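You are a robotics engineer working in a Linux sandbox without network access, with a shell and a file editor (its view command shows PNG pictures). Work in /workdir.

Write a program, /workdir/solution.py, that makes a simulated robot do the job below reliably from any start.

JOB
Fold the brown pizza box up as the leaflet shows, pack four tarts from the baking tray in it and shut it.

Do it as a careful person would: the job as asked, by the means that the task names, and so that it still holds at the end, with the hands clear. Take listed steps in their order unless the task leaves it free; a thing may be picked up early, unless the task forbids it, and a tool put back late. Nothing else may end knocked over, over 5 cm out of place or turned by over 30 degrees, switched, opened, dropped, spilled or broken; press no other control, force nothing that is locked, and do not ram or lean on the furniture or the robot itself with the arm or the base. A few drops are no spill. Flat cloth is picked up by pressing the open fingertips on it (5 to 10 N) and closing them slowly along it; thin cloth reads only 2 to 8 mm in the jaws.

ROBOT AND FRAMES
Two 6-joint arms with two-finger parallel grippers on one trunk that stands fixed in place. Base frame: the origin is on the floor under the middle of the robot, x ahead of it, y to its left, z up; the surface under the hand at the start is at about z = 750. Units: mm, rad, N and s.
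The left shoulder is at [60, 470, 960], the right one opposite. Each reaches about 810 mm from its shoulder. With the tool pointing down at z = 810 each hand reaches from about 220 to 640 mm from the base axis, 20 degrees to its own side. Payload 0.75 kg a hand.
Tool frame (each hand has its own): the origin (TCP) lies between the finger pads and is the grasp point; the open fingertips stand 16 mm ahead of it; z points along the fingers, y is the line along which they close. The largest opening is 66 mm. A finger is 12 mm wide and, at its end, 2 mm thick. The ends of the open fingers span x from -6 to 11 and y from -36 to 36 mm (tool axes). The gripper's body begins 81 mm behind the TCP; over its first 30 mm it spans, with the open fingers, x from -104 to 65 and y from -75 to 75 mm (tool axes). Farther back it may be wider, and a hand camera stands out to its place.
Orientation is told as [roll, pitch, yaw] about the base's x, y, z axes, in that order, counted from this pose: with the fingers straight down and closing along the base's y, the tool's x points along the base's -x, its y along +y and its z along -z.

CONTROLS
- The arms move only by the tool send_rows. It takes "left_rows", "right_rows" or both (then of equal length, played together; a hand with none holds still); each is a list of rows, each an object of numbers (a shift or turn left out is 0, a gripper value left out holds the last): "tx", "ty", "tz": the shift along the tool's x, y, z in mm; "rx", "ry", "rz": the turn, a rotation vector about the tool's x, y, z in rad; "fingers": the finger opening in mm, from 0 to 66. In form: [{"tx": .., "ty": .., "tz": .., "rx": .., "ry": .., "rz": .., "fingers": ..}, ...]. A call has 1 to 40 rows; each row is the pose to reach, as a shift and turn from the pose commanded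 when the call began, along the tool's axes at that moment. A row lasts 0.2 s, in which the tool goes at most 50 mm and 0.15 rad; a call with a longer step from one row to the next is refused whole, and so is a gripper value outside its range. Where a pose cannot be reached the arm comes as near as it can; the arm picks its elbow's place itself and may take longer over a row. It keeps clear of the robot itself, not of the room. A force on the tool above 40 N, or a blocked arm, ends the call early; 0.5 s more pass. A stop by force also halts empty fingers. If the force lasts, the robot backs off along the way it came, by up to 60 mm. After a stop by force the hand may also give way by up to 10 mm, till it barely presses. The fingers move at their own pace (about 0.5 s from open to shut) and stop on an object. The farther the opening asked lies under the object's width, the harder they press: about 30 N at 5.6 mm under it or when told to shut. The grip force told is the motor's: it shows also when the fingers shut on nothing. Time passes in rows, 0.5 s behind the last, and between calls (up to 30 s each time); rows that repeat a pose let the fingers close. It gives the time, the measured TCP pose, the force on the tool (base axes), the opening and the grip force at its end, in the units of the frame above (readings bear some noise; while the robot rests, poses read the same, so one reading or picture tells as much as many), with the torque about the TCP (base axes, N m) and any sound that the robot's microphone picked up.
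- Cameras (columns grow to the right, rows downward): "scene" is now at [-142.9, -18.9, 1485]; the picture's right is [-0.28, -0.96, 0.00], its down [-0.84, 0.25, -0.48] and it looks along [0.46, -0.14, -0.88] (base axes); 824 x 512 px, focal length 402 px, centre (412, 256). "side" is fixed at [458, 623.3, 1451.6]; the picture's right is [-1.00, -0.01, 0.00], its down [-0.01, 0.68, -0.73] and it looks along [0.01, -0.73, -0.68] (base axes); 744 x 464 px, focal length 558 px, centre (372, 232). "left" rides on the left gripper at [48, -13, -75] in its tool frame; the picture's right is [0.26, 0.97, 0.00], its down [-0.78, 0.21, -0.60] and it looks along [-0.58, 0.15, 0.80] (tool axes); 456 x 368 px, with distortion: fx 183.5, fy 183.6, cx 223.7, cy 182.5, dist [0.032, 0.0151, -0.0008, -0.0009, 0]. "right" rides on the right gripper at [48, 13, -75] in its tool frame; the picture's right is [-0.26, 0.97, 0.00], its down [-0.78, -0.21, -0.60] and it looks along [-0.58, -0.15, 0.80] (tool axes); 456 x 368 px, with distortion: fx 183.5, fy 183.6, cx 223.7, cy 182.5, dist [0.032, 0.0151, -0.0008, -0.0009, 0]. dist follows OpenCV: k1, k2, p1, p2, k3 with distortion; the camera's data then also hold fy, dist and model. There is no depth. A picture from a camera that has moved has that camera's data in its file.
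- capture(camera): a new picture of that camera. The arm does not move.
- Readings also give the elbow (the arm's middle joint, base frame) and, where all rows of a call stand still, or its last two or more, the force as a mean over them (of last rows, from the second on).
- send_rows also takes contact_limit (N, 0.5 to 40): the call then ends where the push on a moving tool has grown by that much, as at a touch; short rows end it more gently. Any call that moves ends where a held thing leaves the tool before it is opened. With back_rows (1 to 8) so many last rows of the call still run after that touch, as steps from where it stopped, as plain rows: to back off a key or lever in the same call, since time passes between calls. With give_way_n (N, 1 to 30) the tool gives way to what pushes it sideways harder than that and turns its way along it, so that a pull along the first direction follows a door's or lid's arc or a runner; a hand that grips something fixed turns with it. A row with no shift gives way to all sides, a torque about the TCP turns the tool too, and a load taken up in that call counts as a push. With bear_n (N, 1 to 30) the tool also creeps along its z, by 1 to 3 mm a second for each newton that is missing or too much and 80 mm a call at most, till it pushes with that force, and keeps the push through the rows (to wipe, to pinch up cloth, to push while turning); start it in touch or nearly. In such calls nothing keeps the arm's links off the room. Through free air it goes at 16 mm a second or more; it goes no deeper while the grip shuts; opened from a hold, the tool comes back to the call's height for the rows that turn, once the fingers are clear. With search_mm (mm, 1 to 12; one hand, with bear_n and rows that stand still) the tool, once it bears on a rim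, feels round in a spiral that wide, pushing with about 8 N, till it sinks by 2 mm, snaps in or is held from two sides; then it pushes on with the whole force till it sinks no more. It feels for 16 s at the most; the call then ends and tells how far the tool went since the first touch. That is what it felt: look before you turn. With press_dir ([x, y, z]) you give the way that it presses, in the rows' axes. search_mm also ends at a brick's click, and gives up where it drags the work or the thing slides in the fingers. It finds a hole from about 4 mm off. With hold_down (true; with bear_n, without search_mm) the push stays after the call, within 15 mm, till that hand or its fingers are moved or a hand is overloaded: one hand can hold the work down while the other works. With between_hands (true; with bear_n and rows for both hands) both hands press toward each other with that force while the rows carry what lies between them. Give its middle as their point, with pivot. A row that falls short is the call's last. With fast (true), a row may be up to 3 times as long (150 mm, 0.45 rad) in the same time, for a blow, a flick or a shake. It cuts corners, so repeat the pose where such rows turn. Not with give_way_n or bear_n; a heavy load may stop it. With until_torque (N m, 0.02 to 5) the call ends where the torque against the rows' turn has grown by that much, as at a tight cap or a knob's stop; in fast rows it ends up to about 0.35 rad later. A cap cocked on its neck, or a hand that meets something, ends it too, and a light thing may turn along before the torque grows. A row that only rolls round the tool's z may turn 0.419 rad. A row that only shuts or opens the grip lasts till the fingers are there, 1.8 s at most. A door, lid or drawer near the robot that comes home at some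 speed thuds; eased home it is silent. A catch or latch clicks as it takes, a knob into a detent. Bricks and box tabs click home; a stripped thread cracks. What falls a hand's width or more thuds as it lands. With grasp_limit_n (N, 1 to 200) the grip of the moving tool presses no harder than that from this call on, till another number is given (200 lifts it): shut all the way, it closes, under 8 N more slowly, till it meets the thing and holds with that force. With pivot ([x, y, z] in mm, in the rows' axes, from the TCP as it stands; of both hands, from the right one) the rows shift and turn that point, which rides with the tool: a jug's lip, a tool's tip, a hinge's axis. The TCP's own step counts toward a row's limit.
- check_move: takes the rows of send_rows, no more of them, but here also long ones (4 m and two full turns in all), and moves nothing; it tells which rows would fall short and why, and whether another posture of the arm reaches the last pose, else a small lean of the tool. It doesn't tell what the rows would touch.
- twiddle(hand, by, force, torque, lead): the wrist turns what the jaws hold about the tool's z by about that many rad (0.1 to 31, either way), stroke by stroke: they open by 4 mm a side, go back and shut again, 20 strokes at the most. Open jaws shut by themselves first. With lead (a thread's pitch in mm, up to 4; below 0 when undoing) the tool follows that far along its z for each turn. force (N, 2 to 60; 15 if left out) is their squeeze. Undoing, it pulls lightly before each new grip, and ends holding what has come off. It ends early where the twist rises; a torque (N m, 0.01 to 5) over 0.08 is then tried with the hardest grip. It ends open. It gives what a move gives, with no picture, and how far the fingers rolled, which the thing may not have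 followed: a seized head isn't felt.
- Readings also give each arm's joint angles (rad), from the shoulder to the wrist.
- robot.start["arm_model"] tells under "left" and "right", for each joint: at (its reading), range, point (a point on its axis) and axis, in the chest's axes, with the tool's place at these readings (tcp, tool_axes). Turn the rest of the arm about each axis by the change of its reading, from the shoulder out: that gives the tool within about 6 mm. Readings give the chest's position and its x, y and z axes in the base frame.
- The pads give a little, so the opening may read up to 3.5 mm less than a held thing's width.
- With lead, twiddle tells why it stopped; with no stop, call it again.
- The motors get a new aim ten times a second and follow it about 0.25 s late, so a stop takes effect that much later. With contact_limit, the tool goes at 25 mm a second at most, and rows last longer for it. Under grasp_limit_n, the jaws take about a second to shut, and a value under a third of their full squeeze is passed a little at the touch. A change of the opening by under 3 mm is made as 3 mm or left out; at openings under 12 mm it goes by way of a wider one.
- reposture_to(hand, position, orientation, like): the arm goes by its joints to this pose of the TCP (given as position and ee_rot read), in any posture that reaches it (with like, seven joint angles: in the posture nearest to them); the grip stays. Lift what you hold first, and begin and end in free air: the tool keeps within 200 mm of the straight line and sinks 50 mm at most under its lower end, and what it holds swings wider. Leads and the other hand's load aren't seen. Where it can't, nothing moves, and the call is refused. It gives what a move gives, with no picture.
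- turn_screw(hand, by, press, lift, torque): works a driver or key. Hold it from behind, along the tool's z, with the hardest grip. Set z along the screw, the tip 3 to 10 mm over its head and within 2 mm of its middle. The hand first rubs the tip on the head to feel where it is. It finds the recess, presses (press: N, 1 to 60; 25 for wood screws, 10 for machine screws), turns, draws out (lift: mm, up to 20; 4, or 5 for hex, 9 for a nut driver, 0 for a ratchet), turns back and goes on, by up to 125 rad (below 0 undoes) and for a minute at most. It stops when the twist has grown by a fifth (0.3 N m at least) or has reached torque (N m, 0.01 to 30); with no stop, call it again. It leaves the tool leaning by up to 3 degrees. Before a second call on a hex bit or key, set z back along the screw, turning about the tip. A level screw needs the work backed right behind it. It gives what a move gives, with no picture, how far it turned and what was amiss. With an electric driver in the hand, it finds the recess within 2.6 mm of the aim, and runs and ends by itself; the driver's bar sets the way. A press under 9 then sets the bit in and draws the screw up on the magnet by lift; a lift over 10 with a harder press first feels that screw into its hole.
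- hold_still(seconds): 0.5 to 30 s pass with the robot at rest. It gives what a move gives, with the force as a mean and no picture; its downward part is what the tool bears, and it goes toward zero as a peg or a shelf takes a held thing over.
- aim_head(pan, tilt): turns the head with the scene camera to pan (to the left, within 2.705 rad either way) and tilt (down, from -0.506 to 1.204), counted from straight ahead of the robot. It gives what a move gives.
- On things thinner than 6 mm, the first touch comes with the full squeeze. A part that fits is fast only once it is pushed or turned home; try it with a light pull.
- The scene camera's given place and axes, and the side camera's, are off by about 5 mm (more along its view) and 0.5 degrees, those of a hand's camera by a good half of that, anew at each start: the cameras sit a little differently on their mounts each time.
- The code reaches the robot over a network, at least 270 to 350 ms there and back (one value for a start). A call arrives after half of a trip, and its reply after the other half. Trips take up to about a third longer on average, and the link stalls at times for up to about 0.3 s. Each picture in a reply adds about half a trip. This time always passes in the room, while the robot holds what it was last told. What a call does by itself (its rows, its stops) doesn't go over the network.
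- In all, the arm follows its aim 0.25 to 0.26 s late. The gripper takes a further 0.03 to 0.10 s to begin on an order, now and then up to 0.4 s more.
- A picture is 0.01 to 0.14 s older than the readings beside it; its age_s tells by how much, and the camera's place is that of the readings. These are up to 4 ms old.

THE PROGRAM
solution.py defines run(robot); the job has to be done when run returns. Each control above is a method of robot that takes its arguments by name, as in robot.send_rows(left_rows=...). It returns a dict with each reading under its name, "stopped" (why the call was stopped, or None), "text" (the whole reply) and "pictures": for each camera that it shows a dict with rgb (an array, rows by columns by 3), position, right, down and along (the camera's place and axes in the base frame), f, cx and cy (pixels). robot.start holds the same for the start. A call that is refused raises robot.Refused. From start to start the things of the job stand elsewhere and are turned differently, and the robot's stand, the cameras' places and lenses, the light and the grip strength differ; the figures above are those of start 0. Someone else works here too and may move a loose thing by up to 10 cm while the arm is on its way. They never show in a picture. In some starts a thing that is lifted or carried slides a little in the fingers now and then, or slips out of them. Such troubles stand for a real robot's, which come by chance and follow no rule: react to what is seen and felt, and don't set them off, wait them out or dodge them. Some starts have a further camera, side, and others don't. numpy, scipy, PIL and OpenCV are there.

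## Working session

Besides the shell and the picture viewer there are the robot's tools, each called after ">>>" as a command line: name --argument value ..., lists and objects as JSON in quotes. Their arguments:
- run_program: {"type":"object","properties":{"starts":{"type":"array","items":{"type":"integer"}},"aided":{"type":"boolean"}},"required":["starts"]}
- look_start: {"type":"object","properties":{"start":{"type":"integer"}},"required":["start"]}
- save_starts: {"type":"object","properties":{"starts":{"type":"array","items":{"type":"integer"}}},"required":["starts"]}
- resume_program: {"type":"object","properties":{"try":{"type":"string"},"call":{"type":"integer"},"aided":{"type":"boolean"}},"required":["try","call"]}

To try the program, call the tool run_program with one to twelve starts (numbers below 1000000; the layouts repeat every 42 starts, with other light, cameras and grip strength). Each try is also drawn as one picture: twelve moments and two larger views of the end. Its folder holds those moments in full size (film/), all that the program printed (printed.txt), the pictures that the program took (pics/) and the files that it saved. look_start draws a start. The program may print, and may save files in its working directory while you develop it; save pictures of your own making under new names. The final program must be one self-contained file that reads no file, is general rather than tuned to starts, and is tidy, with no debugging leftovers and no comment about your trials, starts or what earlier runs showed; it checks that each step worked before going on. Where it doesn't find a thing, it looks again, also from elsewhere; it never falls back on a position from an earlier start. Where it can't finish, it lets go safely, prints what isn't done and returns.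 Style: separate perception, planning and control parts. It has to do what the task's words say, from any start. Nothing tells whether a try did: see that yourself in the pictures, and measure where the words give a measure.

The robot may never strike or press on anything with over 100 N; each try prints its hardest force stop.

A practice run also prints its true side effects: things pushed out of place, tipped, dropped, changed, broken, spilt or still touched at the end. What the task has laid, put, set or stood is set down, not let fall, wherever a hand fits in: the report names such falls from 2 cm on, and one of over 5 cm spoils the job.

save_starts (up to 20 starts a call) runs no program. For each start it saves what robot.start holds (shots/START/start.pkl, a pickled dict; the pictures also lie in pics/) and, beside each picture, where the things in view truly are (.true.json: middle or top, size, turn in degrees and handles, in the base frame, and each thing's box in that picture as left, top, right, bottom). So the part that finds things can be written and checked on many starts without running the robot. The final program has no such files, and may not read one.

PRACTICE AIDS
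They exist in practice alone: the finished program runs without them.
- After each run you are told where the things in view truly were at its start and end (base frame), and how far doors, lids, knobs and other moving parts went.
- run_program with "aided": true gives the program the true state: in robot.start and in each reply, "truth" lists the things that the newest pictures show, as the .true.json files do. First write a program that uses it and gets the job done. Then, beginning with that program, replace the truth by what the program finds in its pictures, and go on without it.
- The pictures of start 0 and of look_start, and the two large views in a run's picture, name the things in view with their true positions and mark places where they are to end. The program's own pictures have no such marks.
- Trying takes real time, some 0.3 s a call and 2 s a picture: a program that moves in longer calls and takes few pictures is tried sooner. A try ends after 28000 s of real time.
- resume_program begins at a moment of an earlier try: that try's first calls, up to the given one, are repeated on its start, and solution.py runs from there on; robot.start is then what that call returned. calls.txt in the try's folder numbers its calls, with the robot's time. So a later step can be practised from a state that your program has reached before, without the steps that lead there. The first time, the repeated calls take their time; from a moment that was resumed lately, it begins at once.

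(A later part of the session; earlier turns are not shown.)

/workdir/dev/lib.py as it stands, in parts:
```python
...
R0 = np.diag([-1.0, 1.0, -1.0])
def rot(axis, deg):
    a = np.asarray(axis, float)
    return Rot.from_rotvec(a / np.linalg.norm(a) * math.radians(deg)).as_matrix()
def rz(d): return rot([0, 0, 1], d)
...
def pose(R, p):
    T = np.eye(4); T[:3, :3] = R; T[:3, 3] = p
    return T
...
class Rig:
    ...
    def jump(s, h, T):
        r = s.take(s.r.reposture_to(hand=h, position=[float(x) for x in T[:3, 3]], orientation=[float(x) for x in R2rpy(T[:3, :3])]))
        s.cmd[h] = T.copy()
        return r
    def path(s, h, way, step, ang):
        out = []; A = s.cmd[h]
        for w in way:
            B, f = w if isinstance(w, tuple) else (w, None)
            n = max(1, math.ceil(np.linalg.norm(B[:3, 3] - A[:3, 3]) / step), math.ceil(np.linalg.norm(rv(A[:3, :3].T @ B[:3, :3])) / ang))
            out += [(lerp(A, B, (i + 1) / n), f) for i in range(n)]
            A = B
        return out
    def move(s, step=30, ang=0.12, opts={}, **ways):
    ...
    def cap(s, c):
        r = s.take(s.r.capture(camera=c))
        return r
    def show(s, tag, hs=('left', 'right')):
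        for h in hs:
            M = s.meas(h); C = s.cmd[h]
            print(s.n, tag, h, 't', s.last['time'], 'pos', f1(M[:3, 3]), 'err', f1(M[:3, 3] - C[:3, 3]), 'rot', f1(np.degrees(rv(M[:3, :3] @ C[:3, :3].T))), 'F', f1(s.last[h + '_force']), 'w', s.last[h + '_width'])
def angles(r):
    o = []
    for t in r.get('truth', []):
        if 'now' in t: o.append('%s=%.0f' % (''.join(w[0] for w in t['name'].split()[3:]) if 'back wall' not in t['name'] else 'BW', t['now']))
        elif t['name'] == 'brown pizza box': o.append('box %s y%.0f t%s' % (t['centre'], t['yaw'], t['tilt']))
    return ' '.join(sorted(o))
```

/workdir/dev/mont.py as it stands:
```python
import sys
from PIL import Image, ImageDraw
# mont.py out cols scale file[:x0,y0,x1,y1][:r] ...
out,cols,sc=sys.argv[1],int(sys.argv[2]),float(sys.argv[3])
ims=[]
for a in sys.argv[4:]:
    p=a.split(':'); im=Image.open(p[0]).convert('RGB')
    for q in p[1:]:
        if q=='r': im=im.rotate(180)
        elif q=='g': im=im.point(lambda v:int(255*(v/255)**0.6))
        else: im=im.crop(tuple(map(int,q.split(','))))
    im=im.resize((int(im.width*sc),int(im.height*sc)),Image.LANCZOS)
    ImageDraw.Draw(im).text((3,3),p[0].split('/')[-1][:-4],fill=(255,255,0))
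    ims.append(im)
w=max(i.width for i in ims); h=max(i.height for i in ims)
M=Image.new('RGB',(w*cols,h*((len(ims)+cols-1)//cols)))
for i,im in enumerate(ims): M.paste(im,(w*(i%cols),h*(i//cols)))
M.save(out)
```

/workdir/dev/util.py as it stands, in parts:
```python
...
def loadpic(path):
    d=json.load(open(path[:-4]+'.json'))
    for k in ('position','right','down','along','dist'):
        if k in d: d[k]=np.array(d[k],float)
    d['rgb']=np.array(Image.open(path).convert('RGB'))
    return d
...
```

View /workdir/v/m.png

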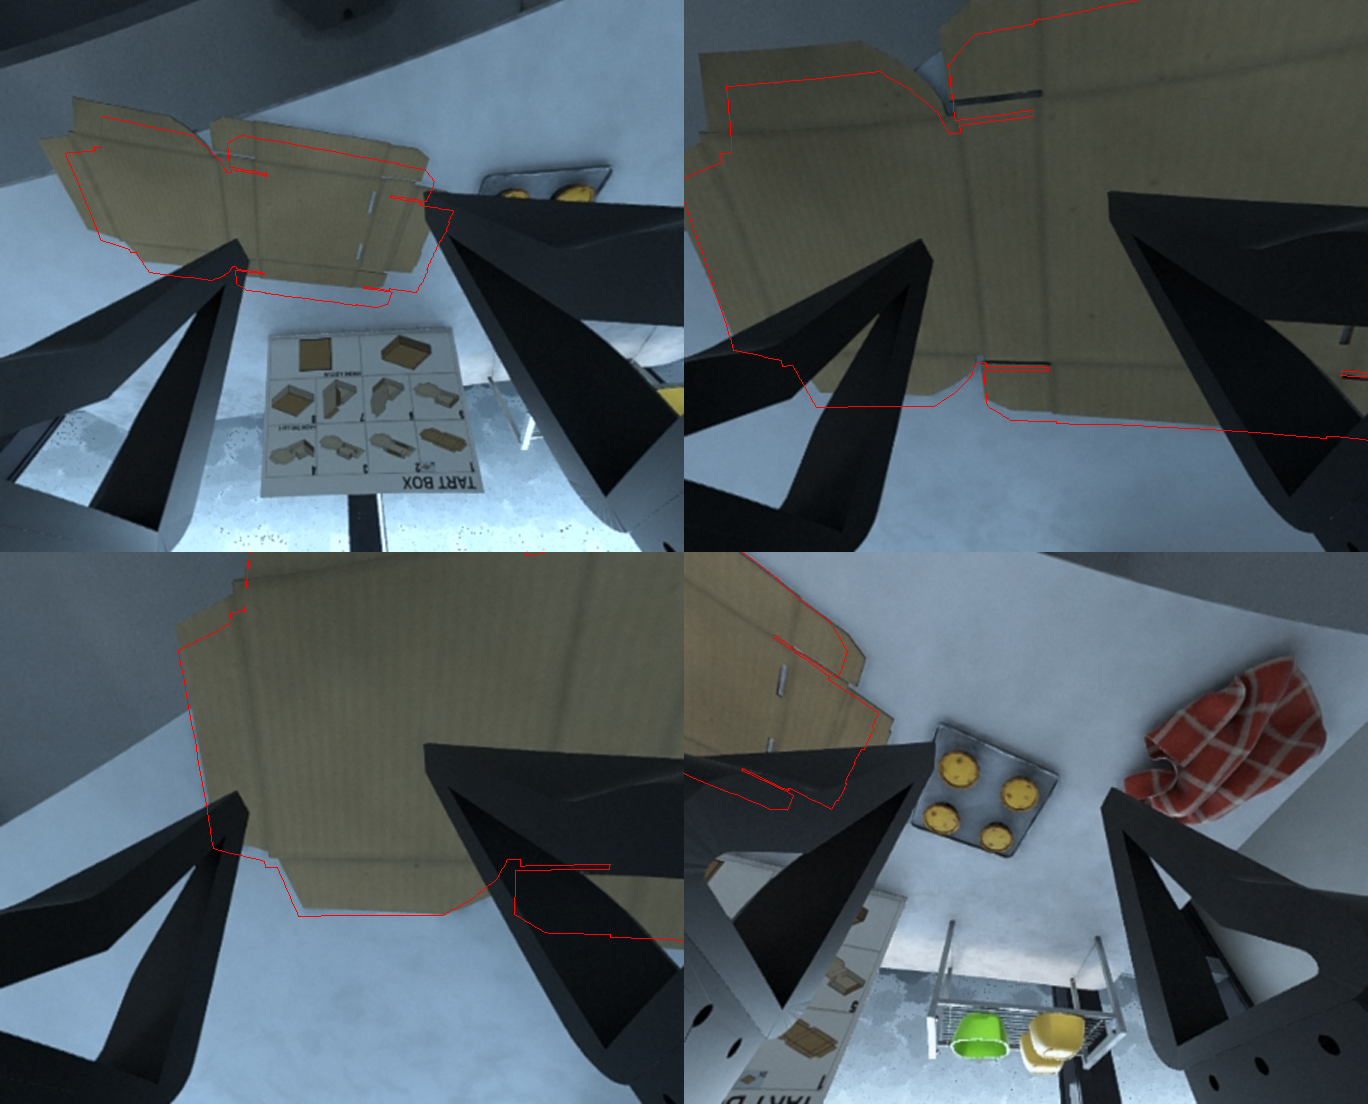

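```bash
cd /workdir; cat >> dev/lib.py <<'E'

SH = {'left': np.array([60., 470, 960]), 'right': np.array([60., -470, 960])}
def reach(h, T):
    return np.linalg.norm(T[:3, 3] - 200 * T[:3, 2] - SH[h])
def toolR(yaw, az=0, lean=0):
    """Tool turned by yaw about the vertical, then leant so that the fingers point toward azimuth az."""
    a = math.radians(az)
    return rot([math.sin(a), -math.cos(a), 0], lean) @ rz(yaw) @ R0
def at(R, p, tip=(0, 0, 0)):
    return pose(R, np.asarray(p, float) - R @ np.asarray(tip, float))
def truebox(r):
    b = [t for t in r['truth'] if t['name'] == 'brown pizza box'][0]
    return pose(rz(b['yaw'] - 180), [b['centre'][0], b['centre'][1], 750])
def run(robot):
    g = Rig(robot, CMD); g.n = N0
    log = {}
    take = g.take
    def take2(r):
        log[g.n] = {h: T.tolist() for h, T in g.cmd.items()}
        return take(r)
    g.take = take2
    try:
        exp(g)
    finally:
        log[g.n] = {h: T.tolist() for h, T in g.cmd.items()}
        pickle.dump(log, open('cmd.pkl', 'wb'))
E
cat > dev/mk.sh <<'E'
#!/bin/bash
# mk.sh exp.py [rundir call]
cd /workdir; cat dev/lib.py > solution.py
if [ -n "$2" ]; then python3 -c "
import pickle,glob
print('CMD =',pickle.load(open(glob.glob('runs/$2*/cmd.pkl')[0],'rb'))[$3]); print('N0 = $3')" >> solution.py; else echo -e "CMD = None\nN0 = 0" >> solution.py; fi
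cat $1 >> solution.py; python3 -m py_compile solution.py && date
E
cat > dev/e2.py <<'E'
def exp(g):
    B = truebox(g.r.start)
    hold = lambda z: B @ at(toolR(20, 60, 10), [0, 20, z], (0, 0, 16))
    wedge = lambda y, z: B @ at(toolR(0, -90, 50), [0, y, z], (0, 35, 16))
    print(reach('right', hold(0)), reach('left', wedge(200, 0)))
    g.jump('right', hold(150)); g.jump('left', wedge(215, 150))
    g.move(right=(hold(40), 0), left=wedge(215, 40)); g.show('above')
    g.cap('right'); g.cap('left')
    for z in (20, 10, 0, -10):
        g.move(right=hold(z), left=wedge(215, z), step=5); g.show('z%d' % z)
    g.move(right=hold(-20), left=wedge(215, -3), step=5); g.show('z')
    for y in (200, 190, 180, 170):
        g.move(left=wedge(y, -3), step=4); g.show('y%d' % y)
        print(angles(g.cap('left')))
    print(angles(g.cap('scene')))
E
dev/mk.sh dev/e2.py
```

```text
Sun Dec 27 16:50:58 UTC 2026
```

>>> run_program --starts '[2]' --aided true

```text
start 2: the program ran to its end; ended at 22 s after 19 calls; force stops 1, the hardest at 40 N; side effects: tart box is still touched; tart box inner is still touched; picture: runs/003_start2/film.png
truly, at the start (base frame, mm): brown pizza box middle [375.0, -146.0, 751.0], turned 164.0 degrees; tart middle [459.0, 284.0, 764.0], turned 160.0 degrees; brown pizza box inside top [374.0, -148.0, 753.0], turned 164.0 degrees; tart middle [390.0, 187.0, 764.0], turned 10.0 degrees; tart middle [376.0, 270.0, 764.0], turned 110.0 degrees; tart middle [473.0, 201.0, 764.0], turned 60.0 degrees; brown pizza box right side middle [268.0, -115.0, 751.0], turned to 0.0 degrees (shut 90.0, open 0.0); brown pizza box front wall middle [407.0, -35.0, 751.0], turned to -0.0 degrees (shut 90.0, open 0.0); brown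 pizza box right front ear middle [301.0, -2.0, 751.0], turned to -0.0 degrees (shut 90.0, open 0.0); brown pizza box wall top middle [415.0, -9.0, 751.0], turned to -0.0 degrees (shut 90.0, open 0.0); brown pizza box inner wall middle [422.0, 17.0, 751.0], turned to 0.0 degrees (shut 90.0, open 0.0); brown pizza box back wall middle [342.0, -257.0, 751.0], turned to -0.0 degrees (shut 90.0, open 0.0); brown pizza box left side middle [481.0, -177.0, 751.0], turned to 0.0 degrees (shut 90.0, open 0.0); brown pizza box right back ear middle [236.0, -226.0, 751.0], turned to 0.0 degrees (shut 90.0, open 0.0); brown pizza box left front ear middle [514.0, -64.0, 751.0], turned to -0.0 degrees (shut 90.0, open 0.0); baking tray middle [424.0, 236.0, 754.0], turned 10.0 degrees
truly, at the end (base frame, mm): brown pizza box middle [380.0, -143.0, 751.0], turned 163.0 degrees; tart middle [459.0, 284.0, 764.0], turned 160.0 degrees; brown pizza box inside top [379.0, -145.0, 753.0], turned 163.0 degrees; tart middle [390.0, 187.0, 764.0], turned 10.0 degrees; tart middle [376.0, 270.0, 764.0], turned 110.0 degrees; tart middle [473.0, 201.0, 764.0], turned 60.0 degrees; brown pizza box inner wall middle [428.0, 20.0, 752.0], turned to 0.0 degrees (shut 90.0, open 0.0); brown pizza box wall top middle [421.0, -6.0, 752.0], turned to -0.1 degrees (shut 90.0, open 0.0); brown pizza box front wall middle [413.0, -32.0, 752.0], turned to 0.0 degrees (shut 90.0, open 0.0); brown pizza box right side middle [274.0, -112.0, 752.0], turned to 0.1 degrees (shut 90.0, open 0.0); brown pizza box left side middle [486.0, -175.0, 752.0], turned to 0.0 degrees (shut 90.0, open 0.0); brown pizza box right front ear middle [307.0, 1.0, 752.0], turned to 0.1 degrees (shut 90.0, open 0.0);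 brown pizza box left front ear middle [519.0, -62.0, 752.0], turned to 0.0 degrees (shut 90.0, open 0.0); brown pizza box back wall middle [346.0, -254.0, 751.0], turned to 0.0 degrees (shut 90.0, open 0.0); brown pizza box right back ear middle [241.0, -222.0, 752.0], turned to 0.0 degrees (shut 90.0, open 0.0); brown pizza box left back ear middle [452.0, -285.0, 752.0], turned to 0.0 degrees (shut 90.0, open 0.0)
truly, parts that move: brown pizza box right side turns from 90 (shut) to 0 (open) degrees: 0 at the start, 0 to 0.1 on the way, 0.1 at the end; brown pizza box front wall turns from 90 (shut) to 0 (open) degrees: -0 at the start, -0 to -0 on the way, 0 at the end; brown pizza box right front ear turns from 90 (shut) to 0 (open) degrees: -0 at the start, -0 to 0.1 on the way, 0.1 at the end; brown pizza box wall top turns from 90 (shut) to 0 (open) degrees: -0 at the start, -0.1 to -0 on the way, -0.1 at the end; brown pizza box inner wall turns from 90 (shut) to 0 (open) degrees: 0 at the start, 0 to 0 on the way, 0 at the end; brown pizza box back wall turns from 90 (shut) to 0 (open) degrees: -0 at the start, -0 to -0 on the way, 0 at the end; brown pizza box left side turns from 90 (shut) to 0 (open) degrees: 0 at the start, 0 to 0 on the way, 0 at the end; brown pizza box right back ear turns from 90 (shut) to 0 (open) degrees: 0 at the start, 0 to 0.1 on the way, 0 at the end
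 52.3 801.8] err [-3.6 1.5 -5.3] rot [0.7 0.7 -0.2] F [-1.0 1.3 1.5] w 65.9
6 z20 right t 7.9 pos [377.0 -129.5 783.8] err [-1.5 -0.8 -2.0] rot [-0.4 0.5 -0.1] F [0.1 -0.2 1.9] w 0.0
7 z10 left t 9.2 pos [426.3 53.2 790.2] err [-5.1 2.4 -6.9] rot [0.9 1.0 -0.3] F [-2.3 1.2 1.8] w 65.9
7 z10 right t 9.2 pos [377.2 -128.9 773.4] err [-1.3 -0.2 -2.4] rot [-0.3 0.4 -0.1] F [0.4 0.2 0.8] w 0.0
8 z0 left t 10.4 pos [426.5 53.7 783.5] err [-4.9 2.9 -3.6] rot [0.8 1.4 0.1] F [-6.1 7.3 8.6] w 65.5
8 z0 right t 10.4 pos [378.3 -127.9 770.4] err [-0.2 0.8 4.6] rot [0.1 0.0 -0.2] F [-3.7 -4.6 15.4] w 0.0
9 z-10 left t 11.7 pos [427.3 53.9 783.2] err [-4.1 3.1 6.1] rot [0.4 2.4 0.7] F [-14.3 15.7 22.4] w 64.4
9 z-10 right t 11.7 pos [381.0 -125.9 770.0] err [2.5 2.8 14.2] rot [0.8 -0.6 -0.1] F [-6.9 -7.8 27.4] w 0.0
STOPPED stopped in row 2 (right hand): the force on the tool passed its limit at 40 N (the readings are from after the stop); the commanded pose is now the measured one
10 z left t 13.1 pos [427.2 54.0 783.7] err [0.0 0.0 0.0] rot [0.0 0.0 0.0] F [-1.1 2.4 6.0] w 65.1
10 z right t 13.1 pos [382.4 -123.0 771.2] err [0.0 0.0 0.0] rot [0.0 0.0 0.0] F [0.3 0.0 0.0] w 0.0
11 y200 left t 14.9 pos [426.5 37.9 786.6] err [-0.8 1.5 2.5] rot [0.1 -0.1 0.0] F [-3.0 2.0 0.7] w 65.9
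11 y200 right t 14.9 pos [382.1 -123.3 771.0] err [-0.3 -0.3 -0.2] rot [-0.2 -0.0 -0.0] F [-0.5 -0.7 -0.1] w 0.0
BW=0 box [380.0, -140.0, 751.0] y164 t0 fw=0 iw=-0 lbe=0 lfe=0 ls=0 rbe=0 rfe=0 rs=0 wt=-0
13 y190 left t 16.9 pos [427.7 30.8 787.1] err [3.2 4.0 3.0] rot [0.0 -0.3 0.4] F [-3.8 4.4 1.8] w 65.9
13 y190 right t 16.9 pos [382.3 -123.6 771.2] err [-0.1 -0.6 0.0] rot [-0.2 -0.0 -0.0] F [-1.4 -1.2 1.2] w 0.0
BW=-0 box [380.0, -142.0, 751.0] y163 t0 fw=0 iw=-0 lbe=0 lfe=0 ls=0 rbe=0 rfe=0 rs=0 wt=-0
15 y180 left t 18.8 pos [424.5 21.2 787.3] err [2.7 4.0 3.2] rot [-0.0 -0.5 0.2] F [-4.3 3.5 1.5] w 65.9
15 y180 right t 18.8 pos [382.3 -123.8 771.2] err [-0.1 -0.8 0.0] rot [-0.2 0.0 -0.0] F [-0.4 -1.3 2.7] w 0.0
BW=0 box [380.0, -143.0, 751.0] y163 t0 fw=0 iw=0 lbe=0 lfe=0 ls=0 rbe=0 rfe=0 rs=0 wt=-0
17 y170 left t 20.8 pos [421.4 11.2 787.5] err [2.4 3.6 3.4] rot [-0.0 -0.4 0.2] F [-3.1 2.9 2.1] w 65.9
17 y170 right t 20.8 pos [382.4 -123.8 771.2] err [0.0 -0.8 0.0] rot [-0.2 0.0 -0.0] F [-0.8 -0.5 0.8] w 0.0
BW=0 box [380.0, -143.0, 751.0] y163 t0 fw=0 iw=0 lbe=0 lfe=0 ls=0 rbe=0 rfe=0 rs=0 wt=-0
BW=0 box [380.0, -143.0, 751.0] y163 t0 fw=0 iw=0 lbe=0 lfe=0 ls=0 rbe=0 rfe=0 rs=0 wt=-0
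```

```bash
cd /workdir; R=runs/003_start2; P=$R/pics; ls $P | grep png | tr '\n' ' '; head -8 $R/printed.txt; python3 dev/mont.py v/m.png 3 1.0 $(ls $P/*.png | grep -v /000 | grep -v scene | sed 's/$/:g/')
```

```text
000_left.png 000_right.png 000_scene.png 000_side.png 005_right.png 006_left.png 014_left.png 017_left.png 019_left.png 021_left.png 022_scene.png 432.1632491643996 501.66057058904147
3 above left t 5.2 pos [428.9 51.5 822.6] err [-2.5 0.7 -4.5] rot [0.7 0.5 -0.4] F [0.4 -0.4 1.7] w 65.9
3 above right t 5.2 pos [378.3 -129.8 804.5] err [-0.2 -1.1 -1.3] rot [-0.5 0.1 -0.2] F [0.2 0.4 1.1] w 0.0
6 z20 left t 7.9 pos [427.8 52.3 801.8] err [-3.6 1.5 -5.3] rot [0.7 0.7 -0.2] F [-1.0 1.3 1.5] w 65.9
6 z20 right t 7.9 pos [377.0 -129.5 783.8] err [-1.5 -0.8 -2.0] rot [-0.4 0.5 -0.1] F [0.1 -0.2 1.9] w 0.0
7 z10 left t 9.2 pos [426.3 53.2 790.2] err [-5.1 2.4 -6.9] rot [0.9 1.0 -0.3] F [-2.3 1.2 1.8] w 65.9
7 z10 right t 9.2 pos [377.2 -128.9 773.4] err [-1.3 -0.2 -2.4] rot [-0.3 0.4 -0.1] F [0.4 0.2 0.8] w 0.0
8 z0 left t 10.4 pos [426.5 53.7 783.5] err [-4.9 2.9 -3.6] rot [0.8 1.4 0.1] F [-6.1 7.3 8.6] w 65.5
```

View /workdir/v/m.png

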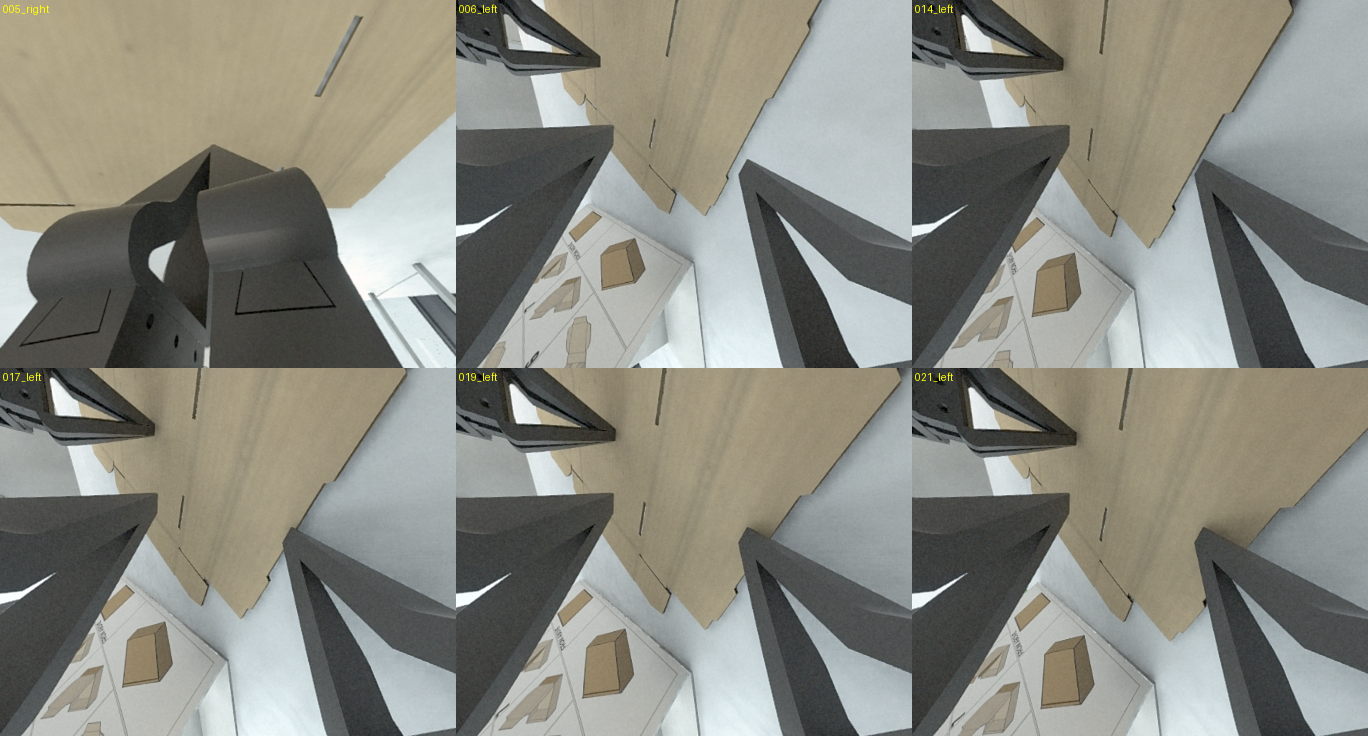

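```bash
cd /workdir; cat > dev/e3.py <<'E'
def exp(g):
    B = pose(rz(-16), [375, -146, 750])
    hold = lambda z: B @ at(toolR(20, 60, 10), [0, 20, z], (0, 0, 16))
    wedge = lambda y, z: B @ at(toolR(0, -90, 50), [0, y, z], (0, 35, 16))
    g.move(right=hold(-3), left=wedge(215, 2), step=5); g.show('z')
    for y in (205, 198, 192, 186, 180):
        g.move(left=wedge(y, 2), step=3); g.show('y%d' % y, ['left'])
        print(angles(g.cap('left')))
    for y, z in ((180, 10), (178, 20), (165, 35)):
        g.move(left=wedge(y, z), step=3); g.show('y%d' % y, ['left'])
        print(angles(g.cap('left')))
E
dev/mk.sh dev/e3.py 003 8
```

```text
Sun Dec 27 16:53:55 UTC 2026
```

>>> resume_program --try "003_start2" --call 8 --aided true

```text
start 2: the program ran to its end; ended at 28 s after 17 calls; force stops 0; side effects: tart box is still touched; tart box inner is still touched; picture: runs/004_start2/film.png
truly, at the start (base frame, mm): brown pizza box middle [375.0, -146.0, 751.0], turned 164.0 degrees; tart middle [459.0, 284.0, 764.0], turned 160.0 degrees; brown pizza box inside top [374.0, -148.0, 753.0], turned 164.0 degrees; tart middle [390.0, 187.0, 764.0], turned 10.0 degrees; tart middle [376.0, 270.0, 764.0], turned 110.0 degrees; tart middle [473.0, 201.0, 764.0], turned 60.0 degrees; brown pizza box right side middle [268.0, -115.0, 751.0], turned to 0.0 degrees (shut 90.0, open 0.0); brown pizza box front wall middle [407.0, -35.0, 751.0], turned to -0.0 degrees (shut 90.0, open 0.0); brown pizza box right front ear middle [301.0, -2.0, 751.0], turned to -0.0 degrees (shut 90.0, open 0.0); brown pizza box wall top middle [415.0, -9.0, 751.0], turned to -0.0 degrees (shut 90.0, open 0.0); brown pizza box inner wall middle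 [422.0, 17.0, 751.0], turned to 0.0 degrees (shut 90.0, open 0.0); brown pizza box back wall middle [342.0, -257.0, 751.0], turned to -0.0 degrees (shut 90.0, open 0.0); brown pizza box left side middle [481.0, -177.0, 751.0], turned to 0.0 degrees (shut 90.0, open 0.0); brown pizza box right back ear middle [236.0, -226.0, 751.0], turned to 0.0 degrees (shut 90.0, open 0.0); brown pizza box left front ear middle [514.0, -64.0, 751.0], turned to -0.0 degrees (shut 90.0, open 0.0); baking tray middle [424.0, 236.0, 754.0], turned 10.0 degrees
truly, at the end (base frame, mm): brown pizza box middle [376.0, -144.0, 751.0], turned 164.0 degrees; tart middle [459.0, 284.0, 764.0], turned 160.0 degrees; brown pizza box inside top [376.0, -146.0, 753.0], turned 164.0 degrees; tart middle [390.0, 187.0, 764.0], turned 10.0 degrees; tart middle [376.0, 270.0, 764.0], turned 110.0 degrees; tart middle [473.0, 201.0, 764.0], turned 60.0 degrees; brown pizza box inner wall middle [424.0, 19.0, 754.0], turned to 1.0 degrees (shut 90.0, open 0.0); brown pizza box wall top middle [417.0, -7.0, 752.0], turned to 1.1 degrees (shut 90.0, open 0.0); brown pizza box front wall middle [409.0, -33.0, 752.0], turned to 0.9 degrees (shut 90.0, open 0.0); brown pizza box right side middle [270.0, -113.0, 751.0], turned to 0.0 degrees (shut 90.0, open 0.0); brown pizza box left side middle [483.0, -175.0, 751.0], turned to 0.0 degrees (shut 90.0, open 0.0); brown pizza box left front ear middle [516.0, -62.0, 752.0], turned to 0.0 degrees (shut 90.0, open 0.0); brown pizza box back wall middle [344.0, -255.0, 751.0], turned to 0.0 degrees (shut 90.0, open 0.0); brown pizza box right front ear middle [303.0, 0.0, 752.0], turned to 0.0 degrees (shut 90.0, open 0.0); brown pizza box right back ear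 middle [238.0, -223.0, 752.0], turned to 0.0 degrees (shut 90.0, open 0.0); brown pizza box left back ear middle [450.0, -286.0, 752.0], turned to 0.0 degrees (shut 90.0, open 0.0)
truly, parts that move: brown pizza box right side turns from 90 (shut) to 0 (open) degrees: 0 at the start, 0 to 0 on the way, 0 at the end; brown pizza box front wall turns from 90 (shut) to 0 (open) degrees: -0 at the start, -0 to 0.9 on the way, 0.9 at the end; brown pizza box right front ear turns from 90 (shut) to 0 (open) degrees: -0 at the start, -0 to -0 on the way, 0 at the end; brown pizza box wall top turns from 90 (shut) to 0 (open) degrees: -0 at the start, -0 to 1.1 on the way, 1.1 at the end; brown pizza box inner wall turns from 90 (shut) to 0 (open) degrees: 0 at the start, 0 to 1 on the way, 1 at the end; brown pizza box back wall turns from 90 (shut) to 0 (open) degrees: -0 at the start, -0 to -0 on the way, 0 at the end; brown pizza box left side turns from 90 (shut) to 0 (open) degrees: 0 at the start, 0 to 0 on the way, 0 at the end; brown pizza box right back ear turns from 90 (shut) to 0 (open) degrees: 0 at the start, 0 to 0 on the way, 0 at the end
9 z left t 11.5 pos [426.4 53.7 783.8] err [-5.0 2.9 -5.3] rot [0.8 1.5 0.2] F [-6.6 5.1 8.0] w 65.5
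9 z right t 11.5 pos [378.9 -127.4 770.1] err [0.4 1.3 7.3] rot [0.2 -0.0 -0.2] F [-4.7 -5.7 19.3] w 0.0
10 y205 left t 13.1 pos [429.7 51.0 783.9] err [1.0 9.8 -5.2] rot [0.8 1.6 0.9] F [-5.1 7.1 6.3] w 65.5
BW=0 box [376.0, -144.0, 751.0] y164 t0 fw=0 iw=-0 lbe=0 lfe=0 ls=0 rbe=0 rfe=0 rs=0 wt=-0
12 y198 left t 15.1 pos [432.0 47.6 783.8] err [5.2 13.1 -5.3] rot [0.9 1.3 1.3] F [-4.2 7.7 7.7] w 65.9
BW=0 box [376.0, -144.0, 751.0] y164 t0 fw=0 iw=-0 lbe=0 lfe=0 ls=0 rbe=0 rfe=0 rs=0 wt=-0
14 y192 left t 16.9 pos [433.3 44.0 783.9] err [8.2 15.3 -5.2] rot [0.9 1.3 1.7] F [-4.6 9.1 7.6] w 65.9
BW=0 box [376.0, -144.0, 751.0] y164 t0 fw=0 iw=-0 lbe=0 lfe=0 ls=0 rbe=0 rfe=0 rs=0 wt=-0
16 y186 left t 18.8 pos [434.0 39.3 784.0] err [10.6 16.3 -5.1] rot [0.8 1.1 1.9] F [-3.5 8.6 7.7] w 65.9
BW=0 box [376.0, -144.0, 751.0] y164 t0 fw=0 iw=-0 lbe=0 lfe=0 ls=0 rbe=0 rfe=0 rs=0 wt=-0
18 y180 left t 20.6 pos [434.0 34.3 783.9] err [12.2 17.1 -5.2] rot [0.8 1.0 2.0] F [-3.4 10.8 9.4] w 65.9
BW=0 box [376.0, -144.0, 751.0] y164 t0 fw=0 iw=-0 lbe=0 lfe=0 ls=0 rbe=0 rfe=0 rs=0 wt=-0
20 y180 left t 22.6 pos [432.9 32.9 784.0] err [11.1 15.7 -13.1] rot [0.9 0.9 1.8] F [1.8 2.8 2.7] w 65.9
BW=0 box [376.0, -144.0, 751.0] y164 t0 fw=0 iw=-0 lbe=0 lfe=0 ls=0 rbe=0 rfe=0 rs=0 wt=-0
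22 y178 left t 24.8 pos [425.7 29.3 783.9] err [4.5 14.0 -23.2] rot [1.7 1.7 1.2] F [2.3 0.9 -2.0] w 65.9
BW=0 box [376.0, -144.0, 751.0] y164 t0 fw=0 iw=-0 lbe=0 lfe=0 ls=0 rbe=0 rfe=0 rs=0 wt=-0
24 y165 left t 27.5 pos [426.0 28.3 787.8] err [8.3 25.5 -34.3] rot [3.0 2.7 2.1] F [-1.0 7.2 -2.0] w 65.9
BW=0 box [376.0, -144.0, 751.0] y164 t0 fw=1 iw=1 lbe=0 lfe=0 ls=0 rbe=0 rfe=0 rs=0 wt=1
```

```bash
cd /workdir; pip list 2>/dev/null | head -30 | tr '\n' ';' | tr -s ' '; which gcc g++ cc clang; python3 - <<'E'
import sys; sys.path.insert(0,'dev')
from util import *
ims=[]
for s,c in ((0,'right'),(2,'right'),(4,'right'),(5,'right'),(7,'right'),(10,'right'),(13,'left'),(18,'left')):
    p=loadpic(f'shots/{s}/pics/000_{c}.png'); a=cv2.GaussianBlur(p['rgb'].astype(np.float32),(0,0),0.8)
    ch=(a[...,0]-a[...,2])/(a[...,0]+a[...,2]+30)
    v=cv2.applyColorMap(np.uint8(np.clip(ch*400+128,0,255)),cv2.COLORMAP_JET)[...,::-1]
    ims.append(cv2.resize(np.hstack([p['rgb'],v]),None,fx=0.8,fy=0.8)[:230])
Image.fromarray(np.vstack([np.hstack(ims[i:i+2]) for i in range(0,8,2)])).save('v/m.png')
E
```

```text
which: no gcc in (/usr/local/sbin:/usr/local/bin:/usr/sbin:/usr/bin:/sbin:/bin)
which: no g++ in (/usr/local/sbin:/usr/local/bin:/usr/sbin:/usr/bin:/sbin:/bin)
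which: no cc in (/usr/local/sbin:/usr/local/bin:/usr/sbin:/usr/bin:/sbin:/bin)
which: no clang in (/usr/local/sbin:/usr/local/bin:/usr/sbin:/usr/bin:/sbin:/bin)
```

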